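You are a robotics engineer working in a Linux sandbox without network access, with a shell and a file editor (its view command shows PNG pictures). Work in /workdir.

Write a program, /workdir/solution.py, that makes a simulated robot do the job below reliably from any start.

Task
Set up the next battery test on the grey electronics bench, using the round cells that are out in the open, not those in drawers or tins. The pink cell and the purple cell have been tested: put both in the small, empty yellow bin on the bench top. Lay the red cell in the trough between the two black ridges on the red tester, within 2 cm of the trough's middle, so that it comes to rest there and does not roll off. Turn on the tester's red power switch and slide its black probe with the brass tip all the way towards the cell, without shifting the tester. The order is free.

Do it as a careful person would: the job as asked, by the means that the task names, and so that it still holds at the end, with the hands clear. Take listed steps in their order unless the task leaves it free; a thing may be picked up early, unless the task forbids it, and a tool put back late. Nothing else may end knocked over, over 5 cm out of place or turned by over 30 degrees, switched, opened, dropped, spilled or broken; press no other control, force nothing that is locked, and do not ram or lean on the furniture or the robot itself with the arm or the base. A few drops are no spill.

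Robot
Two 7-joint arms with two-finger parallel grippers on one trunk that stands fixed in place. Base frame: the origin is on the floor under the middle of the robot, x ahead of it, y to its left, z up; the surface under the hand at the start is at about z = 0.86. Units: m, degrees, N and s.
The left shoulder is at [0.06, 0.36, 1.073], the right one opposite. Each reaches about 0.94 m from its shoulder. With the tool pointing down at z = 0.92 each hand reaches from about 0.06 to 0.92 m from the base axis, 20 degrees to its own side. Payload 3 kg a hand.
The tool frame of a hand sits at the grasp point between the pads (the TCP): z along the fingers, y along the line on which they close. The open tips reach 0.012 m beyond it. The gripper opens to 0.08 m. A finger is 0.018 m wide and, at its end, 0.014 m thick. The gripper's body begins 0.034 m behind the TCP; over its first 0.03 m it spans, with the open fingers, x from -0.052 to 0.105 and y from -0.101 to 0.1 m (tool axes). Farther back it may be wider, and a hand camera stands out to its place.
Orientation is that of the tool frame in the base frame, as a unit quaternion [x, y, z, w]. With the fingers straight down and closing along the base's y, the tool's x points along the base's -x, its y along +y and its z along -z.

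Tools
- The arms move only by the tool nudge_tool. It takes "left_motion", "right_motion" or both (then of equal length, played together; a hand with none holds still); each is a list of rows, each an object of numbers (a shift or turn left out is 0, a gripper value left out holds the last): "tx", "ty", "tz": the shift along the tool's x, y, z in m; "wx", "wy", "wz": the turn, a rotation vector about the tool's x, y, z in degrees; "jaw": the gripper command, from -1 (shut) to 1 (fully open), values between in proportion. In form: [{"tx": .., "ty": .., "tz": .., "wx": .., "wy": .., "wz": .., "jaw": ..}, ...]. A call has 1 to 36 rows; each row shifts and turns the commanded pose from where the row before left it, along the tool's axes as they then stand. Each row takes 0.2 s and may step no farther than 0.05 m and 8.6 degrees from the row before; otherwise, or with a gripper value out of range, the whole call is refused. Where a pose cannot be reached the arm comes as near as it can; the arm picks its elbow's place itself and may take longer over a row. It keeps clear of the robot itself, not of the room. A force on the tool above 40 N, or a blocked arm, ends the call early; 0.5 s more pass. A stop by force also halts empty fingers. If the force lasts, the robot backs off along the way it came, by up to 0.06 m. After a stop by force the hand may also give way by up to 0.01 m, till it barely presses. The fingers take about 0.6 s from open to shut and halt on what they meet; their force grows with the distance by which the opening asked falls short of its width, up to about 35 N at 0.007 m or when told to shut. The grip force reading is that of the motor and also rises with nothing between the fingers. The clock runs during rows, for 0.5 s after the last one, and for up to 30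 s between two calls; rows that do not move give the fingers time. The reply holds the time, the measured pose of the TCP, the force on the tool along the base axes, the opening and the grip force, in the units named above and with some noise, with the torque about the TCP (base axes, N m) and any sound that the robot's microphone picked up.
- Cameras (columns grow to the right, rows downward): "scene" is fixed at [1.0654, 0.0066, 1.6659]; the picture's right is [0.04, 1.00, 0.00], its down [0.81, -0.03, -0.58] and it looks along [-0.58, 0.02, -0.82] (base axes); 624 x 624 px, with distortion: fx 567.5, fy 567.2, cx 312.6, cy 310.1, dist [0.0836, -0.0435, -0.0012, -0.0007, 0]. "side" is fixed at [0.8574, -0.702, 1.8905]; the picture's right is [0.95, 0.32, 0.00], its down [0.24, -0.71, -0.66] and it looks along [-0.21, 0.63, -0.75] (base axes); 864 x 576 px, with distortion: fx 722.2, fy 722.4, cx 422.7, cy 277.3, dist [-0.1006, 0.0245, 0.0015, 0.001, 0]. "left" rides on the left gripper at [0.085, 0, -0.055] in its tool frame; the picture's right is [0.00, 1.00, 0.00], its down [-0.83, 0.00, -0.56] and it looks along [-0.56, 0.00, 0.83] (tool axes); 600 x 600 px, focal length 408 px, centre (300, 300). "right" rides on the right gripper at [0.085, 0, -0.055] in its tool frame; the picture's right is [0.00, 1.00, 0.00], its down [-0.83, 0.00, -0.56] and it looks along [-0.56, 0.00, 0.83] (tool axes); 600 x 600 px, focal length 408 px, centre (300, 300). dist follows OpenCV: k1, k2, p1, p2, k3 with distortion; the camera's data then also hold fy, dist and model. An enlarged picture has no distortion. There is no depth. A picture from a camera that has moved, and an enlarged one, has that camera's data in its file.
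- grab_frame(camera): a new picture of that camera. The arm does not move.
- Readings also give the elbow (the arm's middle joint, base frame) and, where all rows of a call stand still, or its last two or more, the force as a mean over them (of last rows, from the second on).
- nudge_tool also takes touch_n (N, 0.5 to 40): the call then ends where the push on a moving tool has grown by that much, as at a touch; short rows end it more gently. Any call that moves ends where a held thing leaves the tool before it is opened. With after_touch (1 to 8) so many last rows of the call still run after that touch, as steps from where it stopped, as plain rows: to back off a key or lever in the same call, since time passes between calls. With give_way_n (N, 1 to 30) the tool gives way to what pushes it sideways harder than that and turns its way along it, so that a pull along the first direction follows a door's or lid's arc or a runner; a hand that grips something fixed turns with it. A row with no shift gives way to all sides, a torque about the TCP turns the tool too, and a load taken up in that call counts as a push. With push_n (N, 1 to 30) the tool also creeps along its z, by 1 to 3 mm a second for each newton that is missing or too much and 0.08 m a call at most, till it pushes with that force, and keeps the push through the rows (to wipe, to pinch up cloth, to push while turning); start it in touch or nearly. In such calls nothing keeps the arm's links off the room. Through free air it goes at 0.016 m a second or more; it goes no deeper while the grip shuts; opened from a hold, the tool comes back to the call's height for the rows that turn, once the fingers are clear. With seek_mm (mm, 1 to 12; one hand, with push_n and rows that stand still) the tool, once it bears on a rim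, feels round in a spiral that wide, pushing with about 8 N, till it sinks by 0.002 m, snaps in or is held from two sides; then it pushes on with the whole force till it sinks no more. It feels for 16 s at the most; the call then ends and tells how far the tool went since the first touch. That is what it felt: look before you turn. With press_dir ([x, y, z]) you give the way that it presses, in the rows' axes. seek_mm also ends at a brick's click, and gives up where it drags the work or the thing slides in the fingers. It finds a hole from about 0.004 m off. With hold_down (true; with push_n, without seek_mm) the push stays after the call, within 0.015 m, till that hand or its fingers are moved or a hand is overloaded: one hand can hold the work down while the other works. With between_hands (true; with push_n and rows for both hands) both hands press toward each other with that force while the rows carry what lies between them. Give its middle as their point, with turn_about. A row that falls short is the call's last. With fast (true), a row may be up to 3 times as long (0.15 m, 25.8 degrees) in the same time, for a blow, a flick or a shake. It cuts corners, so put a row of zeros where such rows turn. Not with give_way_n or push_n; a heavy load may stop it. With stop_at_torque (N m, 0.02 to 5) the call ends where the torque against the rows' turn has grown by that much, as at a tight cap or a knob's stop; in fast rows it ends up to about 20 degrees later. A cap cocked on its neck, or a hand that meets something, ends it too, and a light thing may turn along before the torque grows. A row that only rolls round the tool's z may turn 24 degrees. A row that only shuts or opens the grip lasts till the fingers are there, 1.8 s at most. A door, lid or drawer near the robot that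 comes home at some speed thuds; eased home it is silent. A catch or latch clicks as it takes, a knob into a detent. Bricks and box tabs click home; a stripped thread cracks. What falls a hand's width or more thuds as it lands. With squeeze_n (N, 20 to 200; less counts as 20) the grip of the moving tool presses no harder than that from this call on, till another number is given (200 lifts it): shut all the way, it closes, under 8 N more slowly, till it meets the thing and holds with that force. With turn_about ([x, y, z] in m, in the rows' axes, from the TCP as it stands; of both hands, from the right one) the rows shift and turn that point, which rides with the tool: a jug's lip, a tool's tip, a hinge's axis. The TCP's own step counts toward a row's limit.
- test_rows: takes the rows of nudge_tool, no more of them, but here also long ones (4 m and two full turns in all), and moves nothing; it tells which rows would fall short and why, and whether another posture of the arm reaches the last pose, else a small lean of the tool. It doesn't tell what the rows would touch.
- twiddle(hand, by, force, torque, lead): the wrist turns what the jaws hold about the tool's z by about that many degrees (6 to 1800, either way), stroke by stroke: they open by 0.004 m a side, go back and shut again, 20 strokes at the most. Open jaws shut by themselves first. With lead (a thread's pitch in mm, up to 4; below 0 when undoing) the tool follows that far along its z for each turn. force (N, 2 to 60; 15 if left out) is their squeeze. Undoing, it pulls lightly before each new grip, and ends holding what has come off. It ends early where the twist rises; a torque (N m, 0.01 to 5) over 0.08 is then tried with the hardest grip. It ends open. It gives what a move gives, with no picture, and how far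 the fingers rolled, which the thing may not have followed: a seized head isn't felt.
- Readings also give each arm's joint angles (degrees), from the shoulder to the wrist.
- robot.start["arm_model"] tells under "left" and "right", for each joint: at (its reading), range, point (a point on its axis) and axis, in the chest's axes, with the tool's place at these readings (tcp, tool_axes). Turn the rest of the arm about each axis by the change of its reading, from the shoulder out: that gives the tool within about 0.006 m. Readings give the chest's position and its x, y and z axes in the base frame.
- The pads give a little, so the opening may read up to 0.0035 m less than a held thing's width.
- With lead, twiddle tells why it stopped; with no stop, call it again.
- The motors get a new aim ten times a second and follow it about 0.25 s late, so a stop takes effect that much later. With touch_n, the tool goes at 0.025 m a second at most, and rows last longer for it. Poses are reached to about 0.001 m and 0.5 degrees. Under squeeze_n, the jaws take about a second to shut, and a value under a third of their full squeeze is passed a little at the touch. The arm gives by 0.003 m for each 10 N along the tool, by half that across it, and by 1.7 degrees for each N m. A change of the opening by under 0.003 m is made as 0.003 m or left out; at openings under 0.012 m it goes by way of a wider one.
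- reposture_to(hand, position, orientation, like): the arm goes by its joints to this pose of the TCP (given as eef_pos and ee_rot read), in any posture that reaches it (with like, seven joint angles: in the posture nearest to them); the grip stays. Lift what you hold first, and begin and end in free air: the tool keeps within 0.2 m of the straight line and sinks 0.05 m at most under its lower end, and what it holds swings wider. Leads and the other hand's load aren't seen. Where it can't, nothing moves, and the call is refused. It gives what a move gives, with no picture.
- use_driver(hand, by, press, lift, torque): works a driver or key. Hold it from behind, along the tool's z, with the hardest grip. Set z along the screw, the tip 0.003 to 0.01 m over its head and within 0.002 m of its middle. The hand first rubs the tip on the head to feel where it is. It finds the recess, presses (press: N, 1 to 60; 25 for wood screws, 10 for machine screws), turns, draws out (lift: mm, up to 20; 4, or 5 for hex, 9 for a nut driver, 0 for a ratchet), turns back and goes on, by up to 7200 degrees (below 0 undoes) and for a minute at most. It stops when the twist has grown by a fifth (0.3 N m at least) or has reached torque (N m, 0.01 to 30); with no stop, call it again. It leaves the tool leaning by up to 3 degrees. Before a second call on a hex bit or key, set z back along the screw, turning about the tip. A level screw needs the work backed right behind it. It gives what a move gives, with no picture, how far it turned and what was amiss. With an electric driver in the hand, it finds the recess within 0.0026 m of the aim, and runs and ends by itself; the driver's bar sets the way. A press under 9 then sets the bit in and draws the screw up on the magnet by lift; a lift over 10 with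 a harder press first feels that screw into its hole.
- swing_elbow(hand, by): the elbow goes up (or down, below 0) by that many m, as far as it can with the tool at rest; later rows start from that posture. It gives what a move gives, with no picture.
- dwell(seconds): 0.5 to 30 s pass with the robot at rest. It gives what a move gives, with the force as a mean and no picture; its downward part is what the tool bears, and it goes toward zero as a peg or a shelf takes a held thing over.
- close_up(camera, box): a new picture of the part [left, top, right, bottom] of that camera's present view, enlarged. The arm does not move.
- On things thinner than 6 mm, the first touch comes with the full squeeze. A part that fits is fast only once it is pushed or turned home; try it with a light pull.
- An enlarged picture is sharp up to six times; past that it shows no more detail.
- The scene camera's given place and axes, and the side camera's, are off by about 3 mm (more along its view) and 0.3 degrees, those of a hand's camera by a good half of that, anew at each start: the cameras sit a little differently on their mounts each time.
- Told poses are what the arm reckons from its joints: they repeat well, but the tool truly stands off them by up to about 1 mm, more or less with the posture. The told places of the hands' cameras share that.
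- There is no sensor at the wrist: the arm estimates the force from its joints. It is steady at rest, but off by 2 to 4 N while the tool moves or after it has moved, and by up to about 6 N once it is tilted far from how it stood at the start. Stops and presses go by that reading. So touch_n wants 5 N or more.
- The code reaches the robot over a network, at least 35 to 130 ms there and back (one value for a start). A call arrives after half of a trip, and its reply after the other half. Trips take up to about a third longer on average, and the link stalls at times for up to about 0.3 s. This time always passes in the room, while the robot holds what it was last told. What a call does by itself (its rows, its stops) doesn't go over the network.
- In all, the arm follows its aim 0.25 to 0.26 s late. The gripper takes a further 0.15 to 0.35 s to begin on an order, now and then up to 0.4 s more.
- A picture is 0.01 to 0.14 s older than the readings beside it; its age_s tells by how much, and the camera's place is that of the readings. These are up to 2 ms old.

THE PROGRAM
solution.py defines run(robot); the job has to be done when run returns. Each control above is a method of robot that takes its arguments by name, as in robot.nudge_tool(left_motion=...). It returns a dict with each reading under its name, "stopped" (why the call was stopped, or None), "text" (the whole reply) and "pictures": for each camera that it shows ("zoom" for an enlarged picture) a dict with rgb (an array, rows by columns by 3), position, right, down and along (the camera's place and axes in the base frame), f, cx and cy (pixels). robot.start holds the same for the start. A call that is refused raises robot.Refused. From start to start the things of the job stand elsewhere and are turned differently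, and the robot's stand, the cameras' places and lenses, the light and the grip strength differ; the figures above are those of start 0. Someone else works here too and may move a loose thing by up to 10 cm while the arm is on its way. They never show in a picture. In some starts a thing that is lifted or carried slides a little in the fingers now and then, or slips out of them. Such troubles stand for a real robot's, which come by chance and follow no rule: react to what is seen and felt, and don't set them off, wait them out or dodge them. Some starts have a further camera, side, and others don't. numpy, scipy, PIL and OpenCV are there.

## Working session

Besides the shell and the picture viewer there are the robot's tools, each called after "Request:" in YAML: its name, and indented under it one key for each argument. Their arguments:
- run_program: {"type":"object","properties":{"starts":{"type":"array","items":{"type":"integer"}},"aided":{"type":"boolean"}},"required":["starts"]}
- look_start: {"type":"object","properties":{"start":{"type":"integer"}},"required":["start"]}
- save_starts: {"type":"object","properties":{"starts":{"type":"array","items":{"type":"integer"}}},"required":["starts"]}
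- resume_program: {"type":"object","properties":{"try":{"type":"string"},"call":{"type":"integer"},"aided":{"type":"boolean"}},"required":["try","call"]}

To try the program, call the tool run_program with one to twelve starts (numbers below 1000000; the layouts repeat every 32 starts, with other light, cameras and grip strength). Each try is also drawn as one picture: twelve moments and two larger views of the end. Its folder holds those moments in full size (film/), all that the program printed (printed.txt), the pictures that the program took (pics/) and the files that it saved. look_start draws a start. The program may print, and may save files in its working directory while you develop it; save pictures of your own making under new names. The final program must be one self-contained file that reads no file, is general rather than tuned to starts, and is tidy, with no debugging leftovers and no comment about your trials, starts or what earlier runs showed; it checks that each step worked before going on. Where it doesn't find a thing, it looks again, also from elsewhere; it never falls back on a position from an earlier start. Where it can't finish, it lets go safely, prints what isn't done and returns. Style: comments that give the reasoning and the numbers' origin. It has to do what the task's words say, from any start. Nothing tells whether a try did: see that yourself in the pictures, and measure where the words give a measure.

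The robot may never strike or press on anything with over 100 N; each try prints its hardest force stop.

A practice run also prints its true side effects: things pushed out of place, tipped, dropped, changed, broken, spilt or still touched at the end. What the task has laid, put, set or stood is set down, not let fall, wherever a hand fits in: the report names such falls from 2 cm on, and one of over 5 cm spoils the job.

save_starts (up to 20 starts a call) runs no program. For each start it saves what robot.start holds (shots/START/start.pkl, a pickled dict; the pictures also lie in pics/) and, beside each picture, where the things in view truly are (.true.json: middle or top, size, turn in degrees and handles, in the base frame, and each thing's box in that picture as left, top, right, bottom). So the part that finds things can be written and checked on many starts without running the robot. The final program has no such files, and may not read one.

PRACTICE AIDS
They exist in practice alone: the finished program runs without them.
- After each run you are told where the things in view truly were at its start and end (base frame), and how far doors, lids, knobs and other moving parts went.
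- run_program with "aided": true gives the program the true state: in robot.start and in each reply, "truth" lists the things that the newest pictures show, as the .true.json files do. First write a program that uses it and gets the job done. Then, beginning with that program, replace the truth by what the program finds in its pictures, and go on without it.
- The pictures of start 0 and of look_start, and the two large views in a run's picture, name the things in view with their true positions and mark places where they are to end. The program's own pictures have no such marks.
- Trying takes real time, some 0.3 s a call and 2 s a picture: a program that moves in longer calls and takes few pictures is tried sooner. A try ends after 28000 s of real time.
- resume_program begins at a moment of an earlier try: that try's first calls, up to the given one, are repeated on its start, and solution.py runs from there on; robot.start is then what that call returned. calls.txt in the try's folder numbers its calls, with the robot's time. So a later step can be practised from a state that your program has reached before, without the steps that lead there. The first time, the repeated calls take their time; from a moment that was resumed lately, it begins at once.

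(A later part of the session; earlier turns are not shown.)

```bash
cd /workdir && ls && cat build.sh && wc -l src/*.py && cat src/1_head.py src/2_geom.py
```

```text
build.sh
dev
pics
runs
shots
solution.py
src
start0
#!/bin/sh
cd /workdir
cat src/*.py > solution.py
[ "$1" = debug ] && cat dev/debug_tail.py >> solution.py
python3 -c "import ast;ast.parse(open('solution.py').read())" && wc -l solution.py
   64 src/1_head.py
   49 src/2_geom.py
  293 src/3_vision.py
   92 src/4_hand.py
  177 src/5_bench.py
  284 src/6_plan.py
  126 src/7_rig.py
  327 src/8_job.py
 1412 total
"""Set up the next battery test: the pink and the purple cell go into the yellow
bin, the red cell into the tester's trough, then the tester is switched on and
its probe slid home.

Things are found by fitting the outlines of their known shapes to colour masks
of the hand cameras' pictures. Every pose of a hand is chosen by a search that
checks the arm's reach and the hand's shape against a height map of the bench.
The tester slides under some 4 N, less than its switch takes, so the left hand
holds it down while the right one works its controls.

Units are m, N and, unless a name or comment says degrees, radians.
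"""
import copy
import functools
import heapq
import itertools
import math
from collections import Counter, namedtuple

import cv2
import numpy as np
from scipy.optimize import minimize
from scipy.spatial.transform import Rotation

UP = np.array([0.0, 0.0, 1.0])
BENCH_Z = 0.86      # from the task; checked against the tester's apparent size

# ------------------------------------------------------------ the things' sizes
# Measured on the things themselves. A box is (centre x, centre y, half x,
# half y, bottom, top) in the thing's frame, with heights over the bench.
CELL_R, CELL_HALF = 0.009, 0.0325           # an 18650 cell
BIN = (0, 0, 0.0525, 0.080, 0, 0.060)
BIN_WALL, BIN_FLOOR = 0.003, 0.004
# The tester's x runs from its display to its trough, y from the probe to the
# metal end plate.
DECK = 0.030                                # height of the tester's flat top
BODY = (0, 0, 0.060, 0.085, 0.003, DECK)
DISPLAY = (-0.025, 0.030, 0.0123, 0.0334, DECK, DECK)
SWITCH_PLATE = (-0.032, -0.055, 0.0196, 0.0104, DECK, DECK)
PIVOT = (-0.032, -0.055, DECK)              # the switch's lever swings 25 degrees to either side
LEVER = (0, 0, 0.003, 0.006, 0.004, 0.023)  # upright, about its pivot
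LEVER_SWEEP = PIVOT[:2] + (0.013, 0.006, DECK, DECK + 0.024)
TROUGH = (0.025, 0.003)                     # its middle
RIDGES = [(TROUGH[0] + side * 0.0135, 0.005, 0.0015, 0.033, DECK, DECK + 0.005)
          for side in (-1, 1)]
END_PLATE = (TROUGH[0], 0.047, 0.0125, 0.0035, DECK, DECK + 0.022)
PROBE = (TROUGH[0], -0.0615, 0.010, 0.0072, DECK + 0.002, DECK + 0.036)     # drawn back
BRASS_TIP = (TROUGH[0], -0.0485, 0.0035, 0.0055, DECK, DECK + 0.013)
GOALS = {"pink": "bin", "purple": "bin", "red": "tester"}
CELLS = tuple(GOALS)
THINGS = ("bin", "tester") + CELLS


def title(name):
    return f"{name} cell" if name in CELLS else name


class Trouble(Exception):
    """A step can't go on as planned."""


class NoRoom(Trouble):
    """No pose of the hand keeps clear of the things around."""


# --------------------------------------------------------------------- geometry
def unit(v):
    return np.asarray(v, float) / np.linalg.norm(v)


def turn_z(yaw):
    c, s = math.cos(yaw), math.sin(yaw)
    return np.array([[c, -s, 0], [s, c, 0], [0, 0, 1.0]])


def frame(pose):
    """A thing's axes. Its pose is (x, y, z, yaw, slope); only a cell that leans on something has a slope."""
    c, s = math.cos(pose[4]), math.sin(pose[4])
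    return turn_z(pose[3]) @ np.array([[c, 0, -s], [0, 1, 0], [s, 0, c]])


def to_base(pose, points):
    return np.asarray(points, float) @ frame(pose).T + pose[:3]


def to_thing(pose, points):
    return (np.asarray(points, float) - pose[:3]) @ frame(pose)


def stance(slope):
    """The height of a cell's middle over what its lower end rests on."""
    return CELL_HALF * abs(math.sin(slope)) + CELL_R * abs(math.cos(slope))


def corners(box, rounding=0.0):
    """The corners of a box, each as three points if its edges are rounded."""
    x, y, half_x, half_y, bottom, top = box
    signs = np.array(list(itertools.product((-1, 1), repeat=3)))
    half = np.array([half_x, half_y, (top - bottom) / 2])
    # A rounded edge passes 0.29 radii inside both of its faces.
    insets = [(0, 0, 0)] if not rounding else rounding * np.array(
        [(0, 1, 1), (1, 0, 1), (1, 1, 0), (.29, .29, 1), (.29, 1, .29), (1, .29, .29)])
    return np.vstack([signs * (half - inset) for inset in insets]) + (x, y, (top + bottom) / 2)


def over(box, point, margin=0.0):
    """Whether a point of the thing's frame lies over the box's footprint."""
    return (abs(point[0] - box[0]) < box[2] + margin
            and abs(point[1] - box[1]) < box[3] + margin)


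def angle_between(axes, other):
    return math.acos(np.clip((np.sum(axes * other) - 1) / 2, -1, 1))
```

```bash
cd /workdir && cat src/3_vision.py src/4_hand.py
```

```text
# ----------------------------------------------------------------------- vision
# Hue ranges (degrees), least saturation and least brightness, once the bench's
# grey is made neutral and 1. The saturations are about half the paint's own, so
# that a mask ends in the middle of a blurred edge; the brightness keeps out black
# plastic that mirrors a colour. The red cell (hue 2) differs from the tester's
# case (9); the bin (44) differs from the floor (36), and where shade turns the
# bin browner it is more saturated than the floor (0.67). The glossy cells take
# on some of the colour of what they lie on, and the tester some of the cell's.
COLOURS = {
    "pink": [(-45, -9, 0.27, 0.3)],
    "purple": [(-110, -65, 0.30, 0.2)],
    "red": [(-7, 5.5, 0.42, 0.3)],
    "pink on bin": [(-28, 14, 0.27, 0.12)],
    "purple on bin": [(-110, -20, 0.15, 0.12)],
    "red on bin": [(4, 20, 0.75, 0.12)],
    "red on tester": [(-7, 4, 0.42, 0.3)],
    "tester": [(-7, 20, 0.42, 0.5)],
    "bin": [(39.5, 60, 0.45, 0.2), (28, 60, 0.80, 0.2)],
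    "bin or floor": [(22, 60, 0.42, 0.1)],
}


def sample(image, pixels):
    return cv2.remap(image, pixels.astype(np.float32), None, cv2.INTER_LINEAR)


class View:
    """One picture with its camera, and what can be measured in it."""

    def __init__(self, picture, origin=None):
        self.origin = np.array(picture["position"] if origin is None else origin, float)
        self.axes = np.array([picture[k] for k in ("right", "down", "along")], float)
        self.focal = np.array([picture["f"], picture.get("fy", picture["f"])], float)
        self.centre = np.array([picture["cx"], picture["cy"]], float)
        self.dist = picture.get("dist")
        self.rgb = np.asarray(picture["rgb"], np.float32)
        rgb = cv2.GaussianBlur(self.rgb, (0, 0), 0.7)
        # The bench and the fingers are grey: they give the colour cast and the exposure.
        top, low = rgb.max(2), rgb.min(2)
        grey = rgb[(top - low < 0.25 * top) & (top > 60) & (top < 235)]
        white = np.median(grey, 0) if len(grey) > 500 else np.full(3, 128.0)
        hue, self.saturation, self.value = cv2.split(
            cv2.cvtColor((rgb / white).astype(np.float32), cv2.COLOR_RGB2HSV))
        self.hue = np.where(hue > 200, hue - 360, hue)
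        self.clear = np.ones(hue.shape, np.float32)     # 0 where something is in the way
        self._masks = {}

    def project(self, points):
        """Array coordinates (column, row) of points of the base frame."""
        q = (np.asarray(points, float) - self.origin) @ self.axes.T
        x, y = (q[..., i] / np.maximum(q[..., 2], 0.005) for i in (0, 1))
        if self.dist is not None:
            k1, k2, p1, p2, k3 = self.dist
            r = np.minimum(x * x + y * y, 1.0)      # the lens model holds only inside the picture
            gain = 1 + r * (k1 + r * (k2 + r * k3))
            x, y = (x * gain + 2 * p1 * x * y + p2 * (r + 2 * x * x),
                    y * gain + 2 * p2 * x * y + p1 * (r + 2 * y * y))
        return np.stack([x, y], -1) * self.focal + self.centre - 0.5

    def hull(self, points):
        return cv2.convexHull(self.project(points).astype(np.float32))[:, 0]

    def _limited(self, points, inside, border):
        outline = np.clip(self.hull(points), -5000, 5000).astype(np.int32)
        keep = np.full_like(self.clear, 1 - inside)
        cv2.fillConvexPoly(keep, outline, inside)
        cv2.polylines(keep, [outline], True, 0, 2 * border + 1)
        view = copy.copy(self)
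        view.clear = self.clear * keep
        return view

    def behind(self, points, border=3):
        """This view, blind where a convex solid stands in the way."""
        return self._limited(points, 0, border)

    def through(self, points):
        """This view, blind except through a convex opening."""
        return self._limited(points, 1, 0)

    def at_height(self, point, z):
        """Where the line of sight through a point meets the level z."""
        ray = point - self.origin
        return self.origin + ray * (z - self.origin[2]) / ray[2]

    def mask(self, colour, blur=0.0):
        """Where a colour is. For "any" it is the colours themselves, in units of a clear difference."""
        if (colour, blur) not in self._masks:
            if blur:
                mask = cv2.GaussianBlur(self.mask(colour), (0, 0), blur)
            elif colour == "any":
                # Lightness counts half, as highlights and shadows change it within one thing.
                mask = cv2.cvtColor(self.rgb / 255, cv2.COLOR_RGB2Lab) / (30, 15, 15)
            elif colour == "dark":
                mask = 1 - np.clip(self.value, 0, 1)
            elif colour.startswith("whole "):
                # A cell's outline is convex, but its button makes a hole or a notch in its colour.
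                mask = self.mask(colour.split()[1]).astype(np.uint8)
                for patch in cv2.findContours(mask, cv2.RETR_EXTERNAL, cv2.CHAIN_APPROX_SIMPLE)[0]:
                    cv2.fillConvexPoly(mask, cv2.convexHull(patch), 1)
            elif colour == "clutter":
                # Between shadow and sheen the bench has 0.25 to 1.3 times its mean grey; white has 1.4 or more.
                mask = (self.saturation > 0.4) | (self.value < 0.22) | (self.value > 1.35)
            else:
                mask = np.any([(self.hue > low) & (self.hue < high) & (self.saturation > pale) & (self.value > dim)
                               for low, high, pale, dim in COLOURS[colour]], 0)
            self._masks[colour, blur] = mask.astype(np.float32)
        return self._masks[colour, blur]

    def contrast(self, outlines, colour, blur):
        """How well outlines follow the edges of a colour's mask.

        Each outline is (polygon, sign, number of samples); the sign is 1 where
        the colour lies inside it and -1 where it lies outside. Returns the mean
        step of the mask across them, and the share of them that is in view."""
        points, normals = [], []
        for polygon, sign, count in outlines:
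            edges = np.roll(polygon, -1, 0) - polygon
            lengths = np.maximum(np.hypot(*edges.T), 1e-6)
            ends = np.cumsum(lengths)
            along = (np.arange(count) + 0.5) * ends[-1] / count
            i = np.searchsorted(ends, along)
            tangents = edges[i] / lengths[i, None]
            area = np.sum(polygon[:, 0] * edges[:, 1] - polygon[:, 1] * edges[:, 0])
            points.append(polygon[i] + tangents * (along - ends[i] + lengths[i])[:, None])
            normals.append(tangents[:, ::-1] * (-1, 1) * np.sign(area) * sign)
        points, reach = np.vstack(points), np.vstack(normals) * 1.5 * blur
        pairs = np.array([points + reach, points - reach])
        seen = sample(self.clear, pairs).min(0)
        steps = np.subtract(*sample(self.mask(colour, blur), pairs))
        if colour == "any":
            steps = np.tanh(np.linalg.norm(steps, axis=1))
        elif colour == "bin":       # its foot, in shade, is as brown as the floor
            steps = np.maximum(steps, np.subtract(*sample(self.mask("bin or floor", blur), pairs)))
        return np.mean(seen * steps), np.mean(seen)

    def top_view(self, colour, z, origin, shape, step):
        """A colour's mask laid on the level z: 1 for it, -1 for another, 0 for unseen."""
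        rows, columns = np.indices(shape)
        pixels = self.project(np.stack([origin[0] + rows * step, origin[1] + columns * step,
                                        np.full(shape, z)], -1))
        return sample(self.clear * (2 * self.mask(colour) - 1), pixels)

    def blobs(self, colour, z, half_x, half_y, count):
        """The likeliest poses of a flat patch of this colour and size on the level z."""
        step, origin = max(0.0025, half_y / 12), (0.30, -0.75)      # the bench within reach
        chart = self.top_view(colour, z, origin, (int(0.9 / step), int(1.5 / step)), step)
        rim = max(0.008, 0.4 * half_y)
        reach = int(math.hypot(half_x + rim, half_y + rim) / step)
        offsets = np.dstack([*(np.indices((2 * reach + 1,) * 2) - reach) * step,
                             np.zeros((2 * reach + 1,) * 2)])
        yaws, scores = np.radians(np.arange(0, 180, 10)), []
        for yaw in yaws:
            x, y, _ = np.moveaxis(np.abs(offsets @ turn_z(yaw)), -1, 0)
            inner = (x < half_x) & (y < half_y)
            ring = (x < half_x + rim) & (y < half_y + rim) & ~inner
            kernel = (inner / inner.sum() - ring / ring.sum()).astype(np.float32) / 2
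            scores.append(cv2.filter2D(chart, -1, kernel, borderType=cv2.BORDER_CONSTANT))
        best, which = np.max(scores, 0), np.argmax(scores, 0)
        found = []
        while len(found) < count and best.max() > 0.3:
            i, j = np.unravel_index(best.argmax(), best.shape)
            found.append(np.array([origin[0] + i * step, origin[1] + j * step, z, yaws[which[i, j]], 0]))
            cv2.circle(best, (int(j), int(i)), int(1.5 * half_x / step), 0, -1)
        return found


# A fit's quality nears 1 for an outline that lies on a sharp edge wherever it is in view.
Fit = namedtuple("Fit", "values quality seen")


def fit(views, colour, outlines_of, start, scales, blurs):
    """Fit the parameters of a shape to the masks of some views, coarse to fine; the worst view gives the quality.

    scales gives for each parameter a change that moves the outline by a few
    pixels; a parameter whose scale is 0 stays as it is."""
    def contrasts(values, blur):
        return np.array([view.contrast(outlines_of(view, values), colour, blur) for view in views]).T

    values, steps = np.array(start, float), np.diag(scales)[np.nonzero(scales)]
    for blur in blurs:
        simplex = np.vstack([np.zeros(len(steps)), np.eye(len(steps))]) * blur / 4
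        result = minimize(lambda u: -contrasts(values + u @ steps, blur)[0].mean(), simplex[0], method="Nelder-Mead",
                          options=dict(initial_simplex=simplex, xatol=0.02 * blur, fatol=1, maxfev=200))
        values = values + result.x @ steps
    step, seen = contrasts(values, 1.25 * blurs[-1])
    return Fit(values, min(step / np.maximum(seen, 0.05)), min(seen))


def cell_outline(view, centre, axis, bare):
    """The outline of a cell's coloured sleeve.

    The sleeve, 63 mm long and chamfered by 1 mm, covers the end with the
    button; the other end is bare metal, and may be the one that faces the camera."""
    to_camera = view.origin - centre
    axis = axis * math.copysign(1, to_camera @ axis)
    front = unit(to_camera - axis * (to_camera @ axis))
    angles = np.radians(np.arange(-90, 270, 15))[:, None]
    circle = np.cos(angles) * front + np.sin(angles) * np.cross(axis, front)

    def ring(along, radius):
        return centre + along * axis + radius * circle

    if bare:
        half = np.vstack([ring(-0.031, CELL_R)[:13], ring(0.031, CELL_R)[12::-1]])
        return [(view.project(half), 1, 80)]
    rings = [ring(end * along, radius) for end in (-1, 1) for along, radius in ((0.0305, CELL_R), (0.0315, 0.008))]
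    return [(view.hull(np.vstack(rings)), 1, 80)]


# The bin's upright corners are rounded by 5 mm, and its rim by 1 mm.
BIN_POINTS = np.vstack([corners((0, 0, BIN[2] - dx, BIN[3] - dy, 0, BIN[5] - 0.001))
                        for dx, dy in ((0, 0.005), (0.0015, 0.0015), (0.005, 0))])
OUTLINES = {
    "bin": [(BIN_POINTS, 1, 160)],
    "tester": [(corners(BODY, 0.005), 1, 120), (corners(DISPLAY), -1, 60), (corners(SWITCH_PLATE), -1, 40)],
}


def best_fit(fits):
    return max(fits, key=lambda found: found.quality * found.seen, default=None)


def turned(view, pose, yaw, slope):
    """A thing that is seen at a pose, turned otherwise: its middle stays on the line of sight."""
    return np.append(view.at_height(pose[:3], pose[2] + stance(slope) - stance(pose[4])), (yaw, slope))


def fit_thing(views, name, colour, pose, free_height=False):
    """Refine the pose of a thing; one that is level stays so."""
    def pose_at(values):
        return turned(views[0], np.append(values[:4], pose[4]), *values[3:]) if pose[4] else values

    pixel = np.linalg.norm(pose[:3] - views[0].origin) / views[0].focal[0]
    # The shapes are true to half a millimetre: from close by, finer detail is blurred away.
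    zoom = max(round(0.001 / pixel) / 2, 1)
    blurs = zoom * np.array([6, 2.5, 1.2])
    arm = CELL_HALF if name in CELLS else BODY[3]
    scales = 5 * pixel * np.array([1, 1, 2 * free_height, 1 / arm, bool(pose[4]) / arm])
    if name in CELLS:
        shapes = [lambda view, values, bare=bare: cell_outline(view, pose_at(values)[:3], frame(values)[:, 0], bare)
                  for bare in (False, True)]
        blurs = blurs if pixel < 0.0006 else (3, 1.2)       # far off, a cell is only a few pixels wide
    else:
        shapes = [lambda view, values: [(view.hull(to_base(values, points)), sign, count)
                                        for points, sign, count in OUTLINES[name]]]
    fits = []
    for shape in shapes:
        # The colour tells what it is, but shade and reflections fray its mask: any edge tells best where.
        rough = fit(views, colour, shape, pose, scales, blurs)
        fine = fit(views, "any", shape, rough.values, scales, blurs[-1:])
        fits.append(Fit(pose_at(fine.values), math.sqrt(max(rough.quality, 0) * fine.quality), fine.seen))
    return best_fit(fits)


def fit_leaning(view, others, name, pose):
    """Fit a cell that leans on something, seen about where one would lie at this pose; or None.

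    To one view it may look just like a lying cell, and a lying one that is partly hidden
    may look as if it leans. It takes another view, from over 15 degrees away, to tell."""
    def contrast(view, pose):
        return view.contrast(cell_outline(view, pose[:3], frame(pose)[:, 0], bare=False), "whole " + name, 4)

    others = [other for other in others if unit(other.origin - pose[:3]) @ unit(view.origin - pose[:3]) < 0.966]
    other = max(others, key=lambda other: contrast(other, pose)[1], default=None)
    if other is None:
        return None
    # Foreshortened, it may be at either end of a lying cell's outline.
    grid = [turned(view, np.append(to_base(pose, (x, 0, 0)), pose[3:]), *np.radians((yaw, slope)))
            for x in (-0.012, 0, 0.012) for yaw in range(0, 360, 20) for slope in (30, 50, 70)]
    starts = heapq.nlargest(2, grid, key=lambda start: contrast(view, start)[0] + contrast(other, start)[0])
    found = best_fit(fit_thing([view, other], name, "whole " + name, start) for start in starts)
    # With one end on another cell it has 15 degrees, and can be taken as if it lay.
    return found if math.sin(found.values[4]) > 0.35 else None


def read_controls(view, tester):
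    """The lever's angle and the way that the probe has slid; minus infinity for one that isn't seen."""
    def read(colour, shape_at, settings):
        steps = [view.contrast([(view.hull(to_base(tester, shape_at(setting))), 1, 40)], colour, 1.2)[0]
                 for setting in settings]
        # The black probe's edges give 0.35 and the lever's 0.7.
        return settings[np.argmax(steps)] if max(steps) > 0.2 else -math.inf

    def lever_at(angle):
        return Rotation.from_euler("y", angle).apply(corners(LEVER)) + PIVOT

    def probe_at(way):
        return corners(PROBE, 0.001) + (0, way, 0)

    return {"switch": read("red on tester", lever_at, np.radians(np.arange(-30, 31))),
            "probe": read("dark", probe_at, np.arange(-0.003, 0.024, 0.00025))}


# ----------------------------------------------------------- the hand and the arm
SIDES = {"left": 1, "right": -1}
SHOULDER = np.array([0.06, 0.36, 1.073])    # the left one
PARKING = np.array([0.40, 0.52, 1.12])      # of the left hand: beside the other's work, out of its pictures
CAMERA = np.array([0.085, 0.0, -0.055])     # in the tool frame
CAMERA_SLANT = math.asin(0.56)              # between its view and the fingers
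FULL_OPENING = 0.08
FINGER = 0.0145                             # its thickness at the tip
TIP_Z = 0.012


def prism(profile, half_y):
    """The eight corners of a solid with this four-cornered (x, z) profile."""
    return np.array([(x, y, z) for x, z in profile for y in (-half_y, half_y)])


# Convex parts in the tool frame, from the task's figures and the hand's pictures.
HAND = [
    prism([(-0.020, -0.034), (0.020, -0.034), (-0.031, -0.110), (0.031, -0.110)], 0.102),   # body
    prism([(-0.052, -0.045), (-0.020, -0.045), (-0.052, -0.082), (-0.020, -0.082)], 0.017),  # box on it
    prism([(0.075, -0.062), (0.098, -0.049), (0.090, -0.084), (0.112, -0.070)], 0.016),     # camera
    prism([(0.020, -0.082), (0.075, -0.062), (0.020, -0.100), (0.090, -0.084)], 0.016),     # its bracket
]
# The outline of an open finger's dark pad as the hand's camera sees it.
PAD = 0.001 * np.array([(9, 48.8, 9), (9, 38.8, 9), (6, 38.6, 9), (3, 40, 9), (0, 39, 9.8),
                        (-4, 38.9, 8.7), (-9, 40.4, 5.8), (-9, 42.1, 3.4), (-9, 40.2, 1),
                        (-9, 40.3, -5.2), (-9, 48.6, -5.3), (9, 48.1, -5.8), (9, 49.1, -5.8)])


def fingers(narrowest, widest):
    """The room that the fingers take between two openings: chamfered tips and tapered shanks."""
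    levels = [(0.006, FINGER, TIP_Z), (0.009, FINGER + 0.001, 0.009),
              (0.0105, 0.026, -0.023), (0.0105, 0.026, -0.034)]     # half width, thickness, z
    return [np.array([(x, side * y, z) for half, thickness, z in pair for x in (-half, half)
                      for y in (narrowest / 2, widest / 2 + thickness)])
            for side in (-1, 1) for pair in zip(levels, levels[1:])]


def surface(solid, spacing=0.004):
    """Points all over an eight-cornered solid, closer together than the bin's wall with its margins."""
    cube = solid.reshape(2, 2, 2, 3)
    counts = [int(np.linalg.norm(np.diff(cube, axis=i), axis=-1).max() / spacing) + 2 for i in range(3)]
    weights = [np.linspace((1, 0), (0, 1), count) for count in counts]
    outer = np.ones(counts, bool)
    outer[1:-1, 1:-1, 1:-1] = False
    return np.einsum("ia,jb,kc,abcd->ijkd", *weights, cube)[outer]


@functools.lru_cache(maxsize=None)
def hand_points(narrowest, widest):
    points = np.vstack([surface(part) for part in HAND + fingers(narrowest, widest)])
    return points[points[:, 2] > -0.085]        # the rest stays above all that is on the bench


def attitude(axis, heading, tilt=0.0, pitch=0.0):
    """The tool's axes, fingers down, that lay an axis of the tool frame along a heading.

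    tilt rolls the hand about that axis and pitch dips the axis."""
    across = unit(np.cross(UP, axis))
    return (Rotation.from_euler("ZYX", [heading, pitch, math.pi + tilt]).as_matrix()
            @ np.array([axis, across, np.cross(axis, across)]))


def leaning(lean):
    """The axis that is level when the hand leans; the camera rises with a positive lean."""
    return np.array([math.cos(lean), 0.0, math.sin(lean)])


def posture(side, position, axes):
    """The distance from shoulder to wrist and the last joint's angle, about, at a pose.

    By the arm model the last joint stands 0.207 m behind the TCP and 0.088 m
    off the wrist's centre, which lies on the side of the shoulder."""
    x, y, z = axes.T
    to_shoulder = SHOULDER * (1, SIDES[side], 1) - (position - 0.207 * z)
    offset = unit(to_shoulder - z * (to_shoulder @ z))
    roll = SIDES[side] * math.degrees(math.atan2(offset @ y, offset @ x))
    return np.linalg.norm(to_shoulder - 0.088 * offset), (roll + 225) % 360 - 225


def strain(side, position, axes):
    """A cost for nearing the arm's limits; infinite beyond them.

    The arm is straight at 0.719 m, and the last joint turns 164 degrees to
    either side of -45; 25 are kept for the error of the estimate. The robot
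    keeps its hands, each 0.2 m wide, some 0.25 m apart."""
    reach, roll = posture(side, position, axes)
    if reach > 0.712 or abs(roll + 45) > 139 or math.dist(position[:2], PARKING[:2] * (1, -SIDES[side])) < 0.28:
        return math.inf
    return (max(reach - 0.665, 0) / 0.03) ** 2 + (max(abs(roll + 45) - 95, 0) / 35) ** 2
```

```bash
cd /workdir && cat src/5_bench.py src/6_plan.py
```

```text
# ------------------------------------------------------ what is known of the bench
BIN_SOLIDS = [BIN[:5] + (BIN_FLOOR,)] + [
    box for side in (-1, 1) for box in (
        (side * (BIN[2] - BIN_WALL / 2), 0, BIN_WALL / 2) + BIN[3:],
        (0, side * (BIN[3] - BIN_WALL / 2), BIN[2], BIN_WALL / 2) + BIN[4:])]
BIN_MOUTH = corners((0, 0, BIN[2] - BIN_WALL, BIN[3] - BIN_WALL, BIN[5], BIN[5]))
CELL = (0, 0, CELL_HALF + 0.001, CELL_R, -CELL_R, CELL_R)       # with its button, about its middle
# A right fit has 0.7 to 0.9, and one on another thing up to 0.6. Of a part that
# is seen from close by and aslant, a right fit has 0.6 or more.
GOOD_FIT, FAIR_FIT = 0.69, 0.55
MAP_ORIGIN, MAP_SHAPE, MAP_STEP = np.array([0.35, -0.55]), (750, 1100), 0.001


def disc(radius):
    return cv2.getStructuringElement(cv2.MORPH_ELLIPSE, (2 * round(radius / MAP_STEP) + 1,) * 2)


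def on_map(chart, points):
    """A map's values under points of the base frame."""
    cells = np.round((points[..., :2] - MAP_ORIGIN) / MAP_STEP).astype(int)
    return chart[tuple(np.clip(cells, 0, np.array(MAP_SHAPE) - 1).T)]


def paint(chart, points, value):
    """Fill the convex hull of points of the base frame on a map."""
    cells = np.round((points[:, :2] - MAP_ORIGIN) / MAP_STEP).astype(np.int32)
    cv2.fillConvexPoly(chart, cv2.convexHull(cells[:, ::-1].copy()), float(value))


class Bench:
    """The things' poses as last seen, and the clutter between them."""

    def __init__(self, z=BENCH_Z, things=()):
        self.z, self.things = z, dict(things)
        self.clutter = np.zeros(MAP_SHAPE, np.float32)      # heights over the bench
        self.views = []                                     # the last few, newest first

    def support(self, point):
        """What lies under a point: the bin, the tester or the bare bench."""
        for name, box in (("bin", BIN), ("tester", BODY)):
            if name in self.things and over(box, to_thing(self.things[name], point), -0.005):
                return name
        return "bench"

    def settle(self, view, point):
        """Where the line of sight through a point meets a cell that lies on something."""
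        for name, height in (("bin", BIN_FLOOR), ("tester", DECK), ("bench", 0)):
            there = view.at_height(point, self.z + height + CELL_R)
            if self.support(there) == name:
                break
        return there

    def guesses(self, view, name):
        if name in CELLS:
            blobs = view.blobs(name, self.z + CELL_R, CELL_HALF, CELL_R, 3)
            if "bin" in self.things:
                inside = view.through(to_base(self.things["bin"], BIN_MOUTH))
                blobs += inside.blobs(name + " on bin", self.z + CELL_R, CELL_HALF, CELL_R, 2)
            return [np.append(self.settle(view, blob[:3]), blob[3:]) for blob in blobs]
        box = BIN if name == "bin" else BODY
        # A blob's yaw is that of its long side, which is the thing's y. Seen from
        # the side the bin may look square, and the tester may face either way.
        turns = (0, 1) if name == "bin" else (-1, 1)
        return [np.array([blob[0], blob[1], self.z, blob[3] + turn * math.pi / 2, 0])
                for blob in view.blobs(name, self.z + box[5] / 2, box[3] + 0.005, box[2] + 0.005, 2)
                for turn in turns]

    def refine(self, view, name, pose):
        """Fit a thing, leaving out what the bin's walls may hide of it."""
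        support = self.support(pose[:3]) if name in CELLS else "bench"
        if support == "bin":
            view = view.through(to_base(self.things["bin"], BIN_MOUTH))
        elif name != "bin" and "bin" in self.things:
            # The bin hides nothing that is outside the same wall as the camera.
            thing, camera = to_thing(self.things["bin"], [pose[:3], view.origin])[:, :2]
            if not np.any((abs(thing) > BIN[2:4]) & (camera * np.sign(thing) > BIN[2:4])):
                view = view.behind(to_base(self.things["bin"], BIN_POINTS))
        colour = f"{name} on {support}" if f"{name} on {support}" in COLOURS else name
        return fit_thing([view], name, "whole " + name if pose[4] else colour, pose)

    def find(self, view, name, share):
        """A thing's pose in a view, or None.

        A pose is exact only if nearly all of the outline is in view. Seen at under 30
        degrees, a small raised part such as a red lever could pass for a cell far behind it."""
        last = self.things.get(name)
        poses = [pose for pose in self.guesses(view, name) + [last]
                 if pose is not None and not pose[4] and unit(view.origin - pose[:3])[2] > 0.5]
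        fits = (self.refine(view, name, pose) for pose in poses)
        best = best_fit(found for found in fits if found.quality > GOOD_FIT and found.seen > share)
        # A cell that isn't found lying where it was may lean on something. That fit
        # has to suit two views, which takes up to 0.07 off its quality.
        if name in CELLS and not (best and last is not None and math.dist(best.values[:3], last[:3]) < 0.005):
            least = max(GOOD_FIT, best.quality - 0.07 if best else 0)
            fits = (fit_leaning(view, self.views, name, pose) for pose in poses
                    if pose is not last and self.support(pose[:3]) == "bench")
            best = best_fit(found for found in fits if found and found.quality > least and found.seen > 0.7) or best
        return best and best.values

    def update(self, view, names, share=0.9):
        """Look for these things, the larger ones first; returns those that were found."""
        seen = set()
        for name in (name for name in THINGS if name in names):
            pose = self.find(view, name, share)
            if pose is not None:
                self.things[name] = pose
                seen.add(name)
        self.views = [view] + self.views[:5]
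        return seen

    def confirms(self, view, name):
        """Whether a thing, seen in part and aslant, is still where it was; such a view errs by some 3 mm.

        Long edges also fit a thing that has slid along them, so places nearby compete."""
        pose = self.things[name]
        shifts = [(x, 0, 0) for x in (0, -0.02, 0.02)] + [(0, y, 0) for y in (-0.02, 0.02, -0.05, 0.05)]
        fits = (self.refine(view, name, pose + np.append(turn_z(pose[3]) @ shift, (0, 0))) for shift in shifts)
        found = best_fit(found for found in fits if found.seen > 0.35)
        return found is not None and found.quality > FAIR_FIT and math.dist(found.values[:2], pose[:2]) < 0.007

    def check_height(self, view):
        """Take the bench's height from the tester's apparent size, if that clearly says otherwise."""
        found = best_fit(fit_thing([view], "tester", "tester", guess, free_height=True)
                         for guess in self.guesses(view, "tester"))
        # The size tells the distance to about 2 mm.
        if found and found.quality * found.seen > 0.78 and abs(found.values[2] - self.z) > 0.005:
            self.z, self.things = found.values[2], {}

    def chart_clutter(self, views):
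        """Note what else is coloured, black or white in views from above: leads, tools, the floor."""
        chart = np.zeros(MAP_SHAPE, np.float32)
        for view in views:
            for name, pose in self.things.items():
                for box in self.solids(name):
                    view = view.behind(to_base(pose, corners(box)), border=4)
            seen = view.top_view("clutter", self.z + 0.002, MAP_ORIGIN, MAP_SHAPE, MAP_STEP)
            chart = np.where(chart, chart, seen)
        anything = (chart > 0).astype(np.uint8)
        bulky = cv2.morphologyEx(anything, cv2.MORPH_OPEN, disc(0.004))
        # A lead that vanishes beside a cell runs on under its flank, where the pads would catch it.
        for name in set(CELLS) & set(self.things):
            near = np.zeros_like(anything)
            paint(near, to_base(self.things[name], corners(CELL)), 1)
            spots = np.argwhere(anything & cv2.dilate(near, disc(0.012)))
            if len(spots) > 20:     # 5 mm of lead
                paint(anything, MAP_ORIGIN + MAP_STEP * spots, 1)
        # The leads are 4 mm thick; the loose tools and parts stay under 25 mm.
        self.clutter = np.maximum(0.004 * anything, 0.025 * bulky)

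    @staticmethod
    def solids(name):
        if name == "tester":
            return [BODY, LEVER_SWEEP, END_PLATE, PROBE, BRASS_TIP] + RIDGES
        return BIN_SOLIDS if name == "bin" else [CELL]

    def heights(self, without=()):
        """The height map of all on the bench, except the things and parts that are to be touched."""
        heights = np.zeros(MAP_SHAPE, np.float32)
        boxes = [to_base(pose, corners(box)) for name, pose in self.things.items()
                 for box in self.solids(name) if name not in without and box not in without]
        for box in sorted(boxes, key=lambda box: box[:, 2].max()):
            paint(heights, box, box[:, 2].max() - self.z)
        return self.z + np.maximum(heights, self.clutter).astype(np.float32)

    def in_place(self, name):
        """Whether a cell lies where the task wants it."""
        if name not in self.things or self.support(self.things[name][:3]) != GOALS[name]:
            return False
        if GOALS[name] == "bin":
            return True
        cell, tester = self.things[name], self.things["tester"]
        across, along = to_thing(tester, cell[:3])[:2] - TROUGH
        # Lying flat, the cell has 4 mm or 8 degrees of play between the ridges, 13 mm to the
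        # probe's tip and 8 to the end plate. With 3 mm for the sight, that is within the task's 2 cm.
        return abs(across) < 0.007 and -0.016 < along < 0.011 and abs(math.cos(cell[3] - tester[3])) < 0.2


# --------------------------------------------------------------------- planning
# A grip is the held cell's middle and axis in the tool frame, and its width
# between the pads. A plan is a pose of one hand with the opening that it needs,
# and the grip that it has there or the stroke that it makes from there.
Grip = namedtuple("Grip", "centre axis width")
Plan = namedtuple("Plan", "side position axes opening grip stroke", defaults=(None, None))

# Sight and arm together err by up to about 2 mm. More room than that is
# preferred: each margin comes with a cost, where 1 is a fair price for a plan.
MARGINS, MARGIN_COSTS = (0.008, 0.005, 0.003), np.array([0.0, 0.6, 2.0])
HEADROOM = 0.0015
HOVER = 0.075       # of the hand's lowest point: over the bin's rim and the probe
MIDDLE = np.array([0.65, 0.0])      # of the bench top within the arms' easy reach
GRIP_DEPTH = 0.005  # of a cell's axis along the tool's z: the tips stay 2 mm over the bench
LETTING_GO = 0.009  # the pads open by this much: 4 mm to either side of the cell
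ROLL = 0.022        # of a cell along the shut fingertips, which are 29 mm across


def alike(plan, other):
    """Whether a plan is only a small correction away from another."""
    return (plan.side == other.side and math.dist(plan.position, other.position) < 0.025
            and angle_between(plan.axes, other.axes) < 0.3)


def swept(plan, points):
    """Points of the tool frame in the base frame, at a plan's pose and all along its stroke."""
    points = points @ plan.axes.T + plan.position
    if plan.stroke is None:
        return points
    return np.vstack([points + share * plan.stroke for share in (0, 0.25, 0.5, 0.75, 1)])


def cell_points(grip):
    """Points all over a held cell, in the tool frame."""
    across = unit(np.cross(UP, grip.axis))
    angles = np.radians(np.arange(0, 360, 30))[:, None, None]
    ring = CELL_R * (np.cos(angles) * across + np.sin(angles) * np.cross(grip.axis, across))
    return (grip.centre + ring + np.linspace(-CELL_HALF, CELL_HALF, 12)[:, None] * grip.axis).reshape(-1, 3)


def measure_grip(view, position, axes, grip):
    """How a cell lies between the pads now, which may have let it slide or turn.

    So close, highlights and print break up its colour: any edge will do for its outline."""
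    def grip_at(x, z, turn):
        return Grip(np.array([x, 0, z]), Rotation.from_euler("y", turn).apply(grip.axis), grip.width)

    def outline_of(view, values):
        centre, axis, _ = grip_at(*values)
        return cell_outline(view, position + axes @ centre, axes @ axis, bare=False)

    def merit(found):
        """Of two fits that are about as good, the one with less slip is the likelier."""
        slip = grip_at(*found.values).centre - grip.centre
        return found.quality - 4 * np.linalg.norm(slip) - 0.2 * abs(found.values[2])

    # All that the pads can hold, in steps of a few pixels.
    grid = itertools.product(np.arange(-0.028, 0.029, 0.002), np.arange(0, 0.013, 0.002),
                             np.radians(range(-30, 31, 5)))
    starts = heapq.nlargest(8, grid, key=lambda values: view.contrast(outline_of(view, values), "any", 4)[0])
    starts.append((grip.centre[0], grip.centre[2], 0))
    found = max((fit([view], "any", outline_of, start, (0.002, 0.002, 0.06), (2, 1)) for start in starts), key=merit)
    return grip_at(*found.values) if merit(found) > 0.47 else grip     # a right fit has 0.55 to 0.8


class Relief:
    """The bench's height map, widened by each of the margins; all room beside other plans is taken."""

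    def __init__(self, bench, without=(), beside=()):
        heights = bench.heights(without)
        for plan, part in itertools.product(beside, HAND):
            paint(heights, swept(plan, part), bench.z + 1)
        self.layers = np.dstack([cv2.dilate(heights, disc(margin)) for margin in MARGINS])
        self.z = bench.z

    def lifts(self, plan, holding):
        """For each margin, how far the hand must rise from its plan to pass over everything."""
        points = hand_points(plan.grip.width if plan.grip else plan.opening, plan.opening)
        heights = points @ plan.axes[2] + plan.position[2]
        # Grey parts of up to 2 cm aren't charted: all but the fingers stay above them.
        least = self.z + 0.022 - heights[points[:, 2] < -0.034 + 1e-6].min()
        if holding:
            points = np.vstack([points, cell_points(plan.grip)])
        points = swept(plan, points)
        return np.maximum((on_map(self.layers, points) - points[:, 2:]).max(0) + HEADROOM, max(least, 0))

    def ranked(self, options, fair_lift, most_lift, holding=False):
        """Yield (cost, plan) for the options that fit, cheapest first, each lifted as it needs.

        An option is (cost, plan). Checking only adds to a cost, so an option is
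        checked only when nothing cheaper is left."""
        queue = [(cost + strain(*plan[:3]), number, False, plan)
                 for number, (cost, plan) in enumerate(options)]
        heapq.heapify(queue)
        while queue and queue[0][0] < math.inf:
            cost, number, checked, plan = heapq.heappop(queue)
            if checked:
                yield cost, plan
                continue
            lifts = self.lifts(plan, holding)
            costs = np.where(lifts <= most_lift, MARGIN_COSTS + (lifts / fair_lift) ** 2, math.inf)
            plan = plan._replace(position=plan.position + lifts[costs.argmin()] * UP)
            if strain(*hover(plan, self.z)[:3]) < math.inf:
                heapq.heappush(queue, (cost + costs.min(), number, True, plan))


def hang(axes):
    """How far the open hand, or a cell in it, reaches below the TCP."""
    points = np.vstack(HAND + fingers(0, FULL_OPENING / 2) + [[(x, 0, 0.018) for x in (-0.035, 0.035)]])
    return -(points @ axes[2]).min()


def hover(plan, bench_z):
    """The same plan, raised till the hand and a held cell are above all things."""
    rise = bench_z + HOVER - plan.position[2] + hang(plan.axes)
    return plan._replace(position=plan.position + max(rise, 0.025) * UP)


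def pick_options(cell):
    """Ways to take a cell: by its sides, or by its ends where a wall is in the way of the hand."""
    for side, (heading, pitch) in itertools.product(SIDES, ((cell[3], -cell[4]), (cell[3] + math.pi, cell[4]))):
        grips = []
        for lean, offset in itertools.product((0, -8, -15, 10, 20, 30), (0, -0.008, 0.008, -0.016, 0.016)):
            axis = leaning(math.radians(lean))
            grip = Grip(GRIP_DEPTH * UP + offset * axis, axis, 2 * CELL_R)
            cost = (lean / 25) ** 2 + (offset / 0.014) ** 2
            grips += [(cost + (tilt / 8) ** 2 + narrow, grip, tilt, opening)
                      for tilt in (0, -7, 7) for narrow, opening in ((0, 0.036), (0.7, 0.027))]
        # With the cell's axis 5 mm off their middle, the pads still cover its button.
        for tilt, offset in itertools.product(range(-30, 31, 10), (0, -0.005, 0.005)):
            grip = Grip(np.array([offset, 0, GRIP_DEPTH]), np.array([0.0, 1.0, 0.0]), 2 * CELL_HALF)
            grips.append((6 + (tilt / 20) ** 2 + abs(offset) / 0.002, grip, tilt, 0.078))
        for cost, grip, tilt, opening in grips:
            axes = attitude(grip.axis, heading, math.radians(tilt), pitch)
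            yield cost, Plan(side, cell[:3] - axes @ grip.centre, axes, opening, grip)


def place_options(side, grip, spots, tilts):
    """Ways to lay the held cell on one of the spots, each (cost, middle, heading).

    Pitching the cell lets a leaning hand stand more upright."""
    for turn, tilt, pitch in itertools.product((0, math.pi), tilts, (0, -7, 7, -14, 14)):
        unturned = attitude(grip.axis, turn, math.radians(tilt), math.radians(pitch))
        for cost, middle, heading in spots:
            axes = turn_z(heading) @ unturned
            yield (cost + (tilt / 25) ** 2 + (pitch / 10) ** 2,
                   Plan(side, middle - axes @ grip.centre, axes, grip.width + LETTING_GO, grip))


def plan_place(bench, relief, goal, side, grip, detour=lambda plan: 0):
    """(cost, plan) for laying a cell in the "bin", in the trough of the "tester" or on the "bench".

    The hand is longer than the bin, and must tilt to reach the trough, so the
    cell is let go a little above its bed: that height is the plan's main cost."""
    if goal == "tester":
        pose, tilts = bench.things["tester"], range(-36, 37, 4)
        # The trough's middle leaves the cell 8 mm to the end plate and 13 to the probe's tip.
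        spots = [(abs(y) / 0.005, (TROUGH[0], TROUGH[1] + y, DECK + CELL_R), math.pi / 2)
                 for y in (0, -0.003, -0.006)]
    elif goal == "bin":
        pose, tilts = bench.things["bin"], (0, -7, 7, -14, 14)
        # Best across the bin near one end, which leaves the other end to the next cell.
        spots = [(1 - abs(y) / 0.028, (x, y, BIN_FLOOR + CELL_R), heading) for heading, xs, ys in (
            (0, (0,), (0, -0.014, 0.014, -0.028, 0.028)),
            (math.pi / 2, (0, -0.008, 0.008), (0, -0.02, 0.02))) for x in xs for y in ys]
    else:
        pose, tilts = np.append(MIDDLE, (bench.z, 0, 0)), (0,)
        # Best in the open, with room for the hand's half width all round to take it anew.
        room = MAP_STEP * cv2.distanceTransform((bench.heights() < bench.z + 0.01).astype(np.uint8), cv2.DIST_L2, 3)
        spots = [(math.hypot(x, y) / 0.2 + max(0.11 - on_map(room, MIDDLE + (x, y)), 0) / 0.02,
                  (x, y, CELL_R), heading)
                 for x in np.arange(-0.08, 0.09, 0.04) for y in np.arange(-0.28, 0.29, 0.04)
                 for heading in (0, math.pi / 2) if bench.support(to_base(pose, (x, y, 0))) == "bench"]
    spots = [(cost, to_base(pose, middle), pose[3] + heading) for cost, middle, heading in spots]
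    options = ((cost + detour(plan), plan) for cost, plan in place_options(side, grip, spots, tilts))
    return next(relief.ranked(options, 0.010, 0.019, holding=True), (math.inf, None))


def plan_pick(bench, relief, name, detour):
    """The cheapest way to take a cell, counting the way to lay it down from that grip.

    If no grip serves for both, it is the cheapest one: the cell can then be
    laid in the open and taken anew."""
    cell = bench.things[name]
    options = ((cost + detour(plan), plan) for cost, plan in pick_options(cell))
    best, least, tried = None, math.inf, set()
    for cost, plan in relief.ranked(options, 0.003, 0.0045):
        # Laying a cell down costs about 1 at best.
        if cost + 1 > least or (len(tried) > 8 and least < math.inf):
            break
        kind = (plan.side, *plan.grip.centre, *plan.grip.axis)
        if kind not in tried:
            tried.add(kind)
            plan = plan._replace(grip=plan.grip._replace(centre=(cell[:3] - plan.position) @ plan.axes))
            total = cost + plan_place(bench, relief, GOALS[name], plan.side, plan.grip)[0]
            if best is None or total < least:
                best, least = plan, total
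    return best


def lowest_corner(axes, opening):
    return min(np.vstack(fingers(opening, opening)), key=lambda corner: corner @ axes[2])


def plan_roll(bench, relief, name, detour):
    """A way to roll a hemmed-in cell aside under the flat of the shut fingertips, or None.

    The cell starts under the leading finger, and goes half as far as the hand."""
    cell, options = bench.things[name], []
    if cell[4] or bench.support(cell[:3]) != "bench":
        return None
    for way in (-1, 1):
        # Ahead it needs room to be taken, and to stay well away from the bench's edge.
        ahead = surface(corners((0, way * (CELL_R + ROLL), CELL_HALF, ROLL, 0, 0)), 0.002)
        if on_map(bench.heights(without=[name]), to_base(cell, ahead)).max() > bench.z + CELL_R:
            continue
        for side, turn, lean in itertools.product(SIDES, (-1, 1), (0, -8, 10, 20, 30)):
            # The trailing finger is raised by 6 degrees, clear of a cell behind.
            axes = attitude(leaning(math.radians(lean)), cell[3] + (turn < 0) * math.pi, -turn * way * 0.1)
            across = -turn * way * ROLL / 2
            start = lowest_corner(axes, 0) * (1, 0, 1) + (0, across, 0)
            stroke = ROLL * way * frame(cell)[:, 1] + 2 * across * axes[:, 1]
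            plan = Plan(side, cell[:3] + CELL_R * UP - axes @ start, axes, 0, stroke=stroke)
            options.append(((lean / 25) ** 2 + detour(plan), plan))
    return next(relief.ranked(options, 0.003, 0.001), (math.inf, None))[1]


def plan_touch(bench, relief, side, attitudes, touches, stroke=None):
    """The plan that brings an edge of the fingertips to a spot of the tester.

    Each of the attitudes is (cost, swing, lean, tilt) in degrees: the hands lean away from
    each other with their cameras outward, and swing or tilt toward the robot as the reach asks.
    Each of the touches is (cost, spot, opening, edge in the tool frame or None for the lowest)."""
    tester, options = bench.things["tester"], []
    for price, swing, lean, tilt in attitudes:
        axes = attitude(leaning(math.radians(-lean)), tester[3] + SIDES[side] * math.radians(90 + swing),
                        -SIDES[side] * math.radians(tilt))
        for cost, spot, opening, edge in touches:
            position = to_base(tester, spot) - axes @ (lowest_corner(axes, opening) if edge is None else edge)
            options.append((price + cost, Plan(side, position, axes, opening, stroke=stroke)))
    plan = next(relief.ranked(options, 0.003, 0.002), (math.inf, None))[1]
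    if plan is None:
        raise Trouble(f"the {side} hand doesn't fit in at the tester")
    return plan


def plan_push(bench, control):
    """The right hand's way to work a control, with half of its press as the way that the hand may go."""
    attitudes = [(((lean - 20) / 10) ** 2 + (tilt / (25 if tilt > 0 else 10)) ** 2, 0, lean, tilt)
                 for lean in (20, 14, 26) for tilt in range(-24, 37, 4)]
    touches = [(cost, control.spot, opening, edge) for cost, opening, edge in control.edges]
    stroke = frame(bench.things["tester"]) @ (control.stroke + np.divide(control.press, 2))
    return plan_touch(bench, Relief(bench, [control.part]), "right", attitudes, touches, stroke)


def plan_hold(bench, pushes):
    """The left hand's way to press on the bare deck, beside the right hand's pushes.

    The nearer the tester's middle it presses, the less leverage a stiff switch has to turn
    the tester. There the hand needs to be open, with its upper finger beyond the cell. On a
    far tester it reaches only the strip in front of the display, leaning well toward its shoulder."""
    attitudes = [(((lean - 28) / 10) ** 2 + (tilt / 25) ** 2, 0, lean, tilt)
                 for lean in (28, 22, 32) for tilt in range(0, 37, 4)]
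    attitudes += [(3 + (lean / 40) ** 2, swing, lean, tilt)
                  for swing in (45, 60, 75, 90) for lean in (32, 40, 45, 50) for tilt in (4, 12)]
    spots = [(0, -0.008, 0.025), (2, -0.008, 0.04), (3, -0.046, 0.02), (5, -0.046, 0.045), (12, -0.046, 0.06)]
    touches = [(cost + opening / 0.05, (x, y, DECK), opening, None)
               for cost, x, y in spots for opening in (0, 0.03, 0.04, 0.05, 0.06, FULL_OPENING)]
    return plan_touch(bench, Relief(bench, beside=pushes), "left", attitudes, touches)


def plan_view(spot, height, holding, detour):
    """A pose from which a hand's camera looks straight down on a spot, or None."""
    # The fingers hide the picture's lower third, and a held cell nearly half:
    # the spot goes this many focal lengths above its middle.
    plans, ahead = [], 0.33 if holding else 0.1
    for side, heading in itertools.product(SIDES, np.radians(range(0, 360, 15))):
        axes = attitude(leaning(CAMERA_SLANT), heading)
        camera = spot + height * (UP - ahead * turn_z(heading)[:, 0])
        plans.append(Plan(side, camera - axes @ CAMERA, axes, FULL_OPENING))
    costs = [strain(*plan[:3]) + detour(plan) for plan in plans]
    return plans[np.argmin(costs)] if min(costs) < math.inf else None
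```

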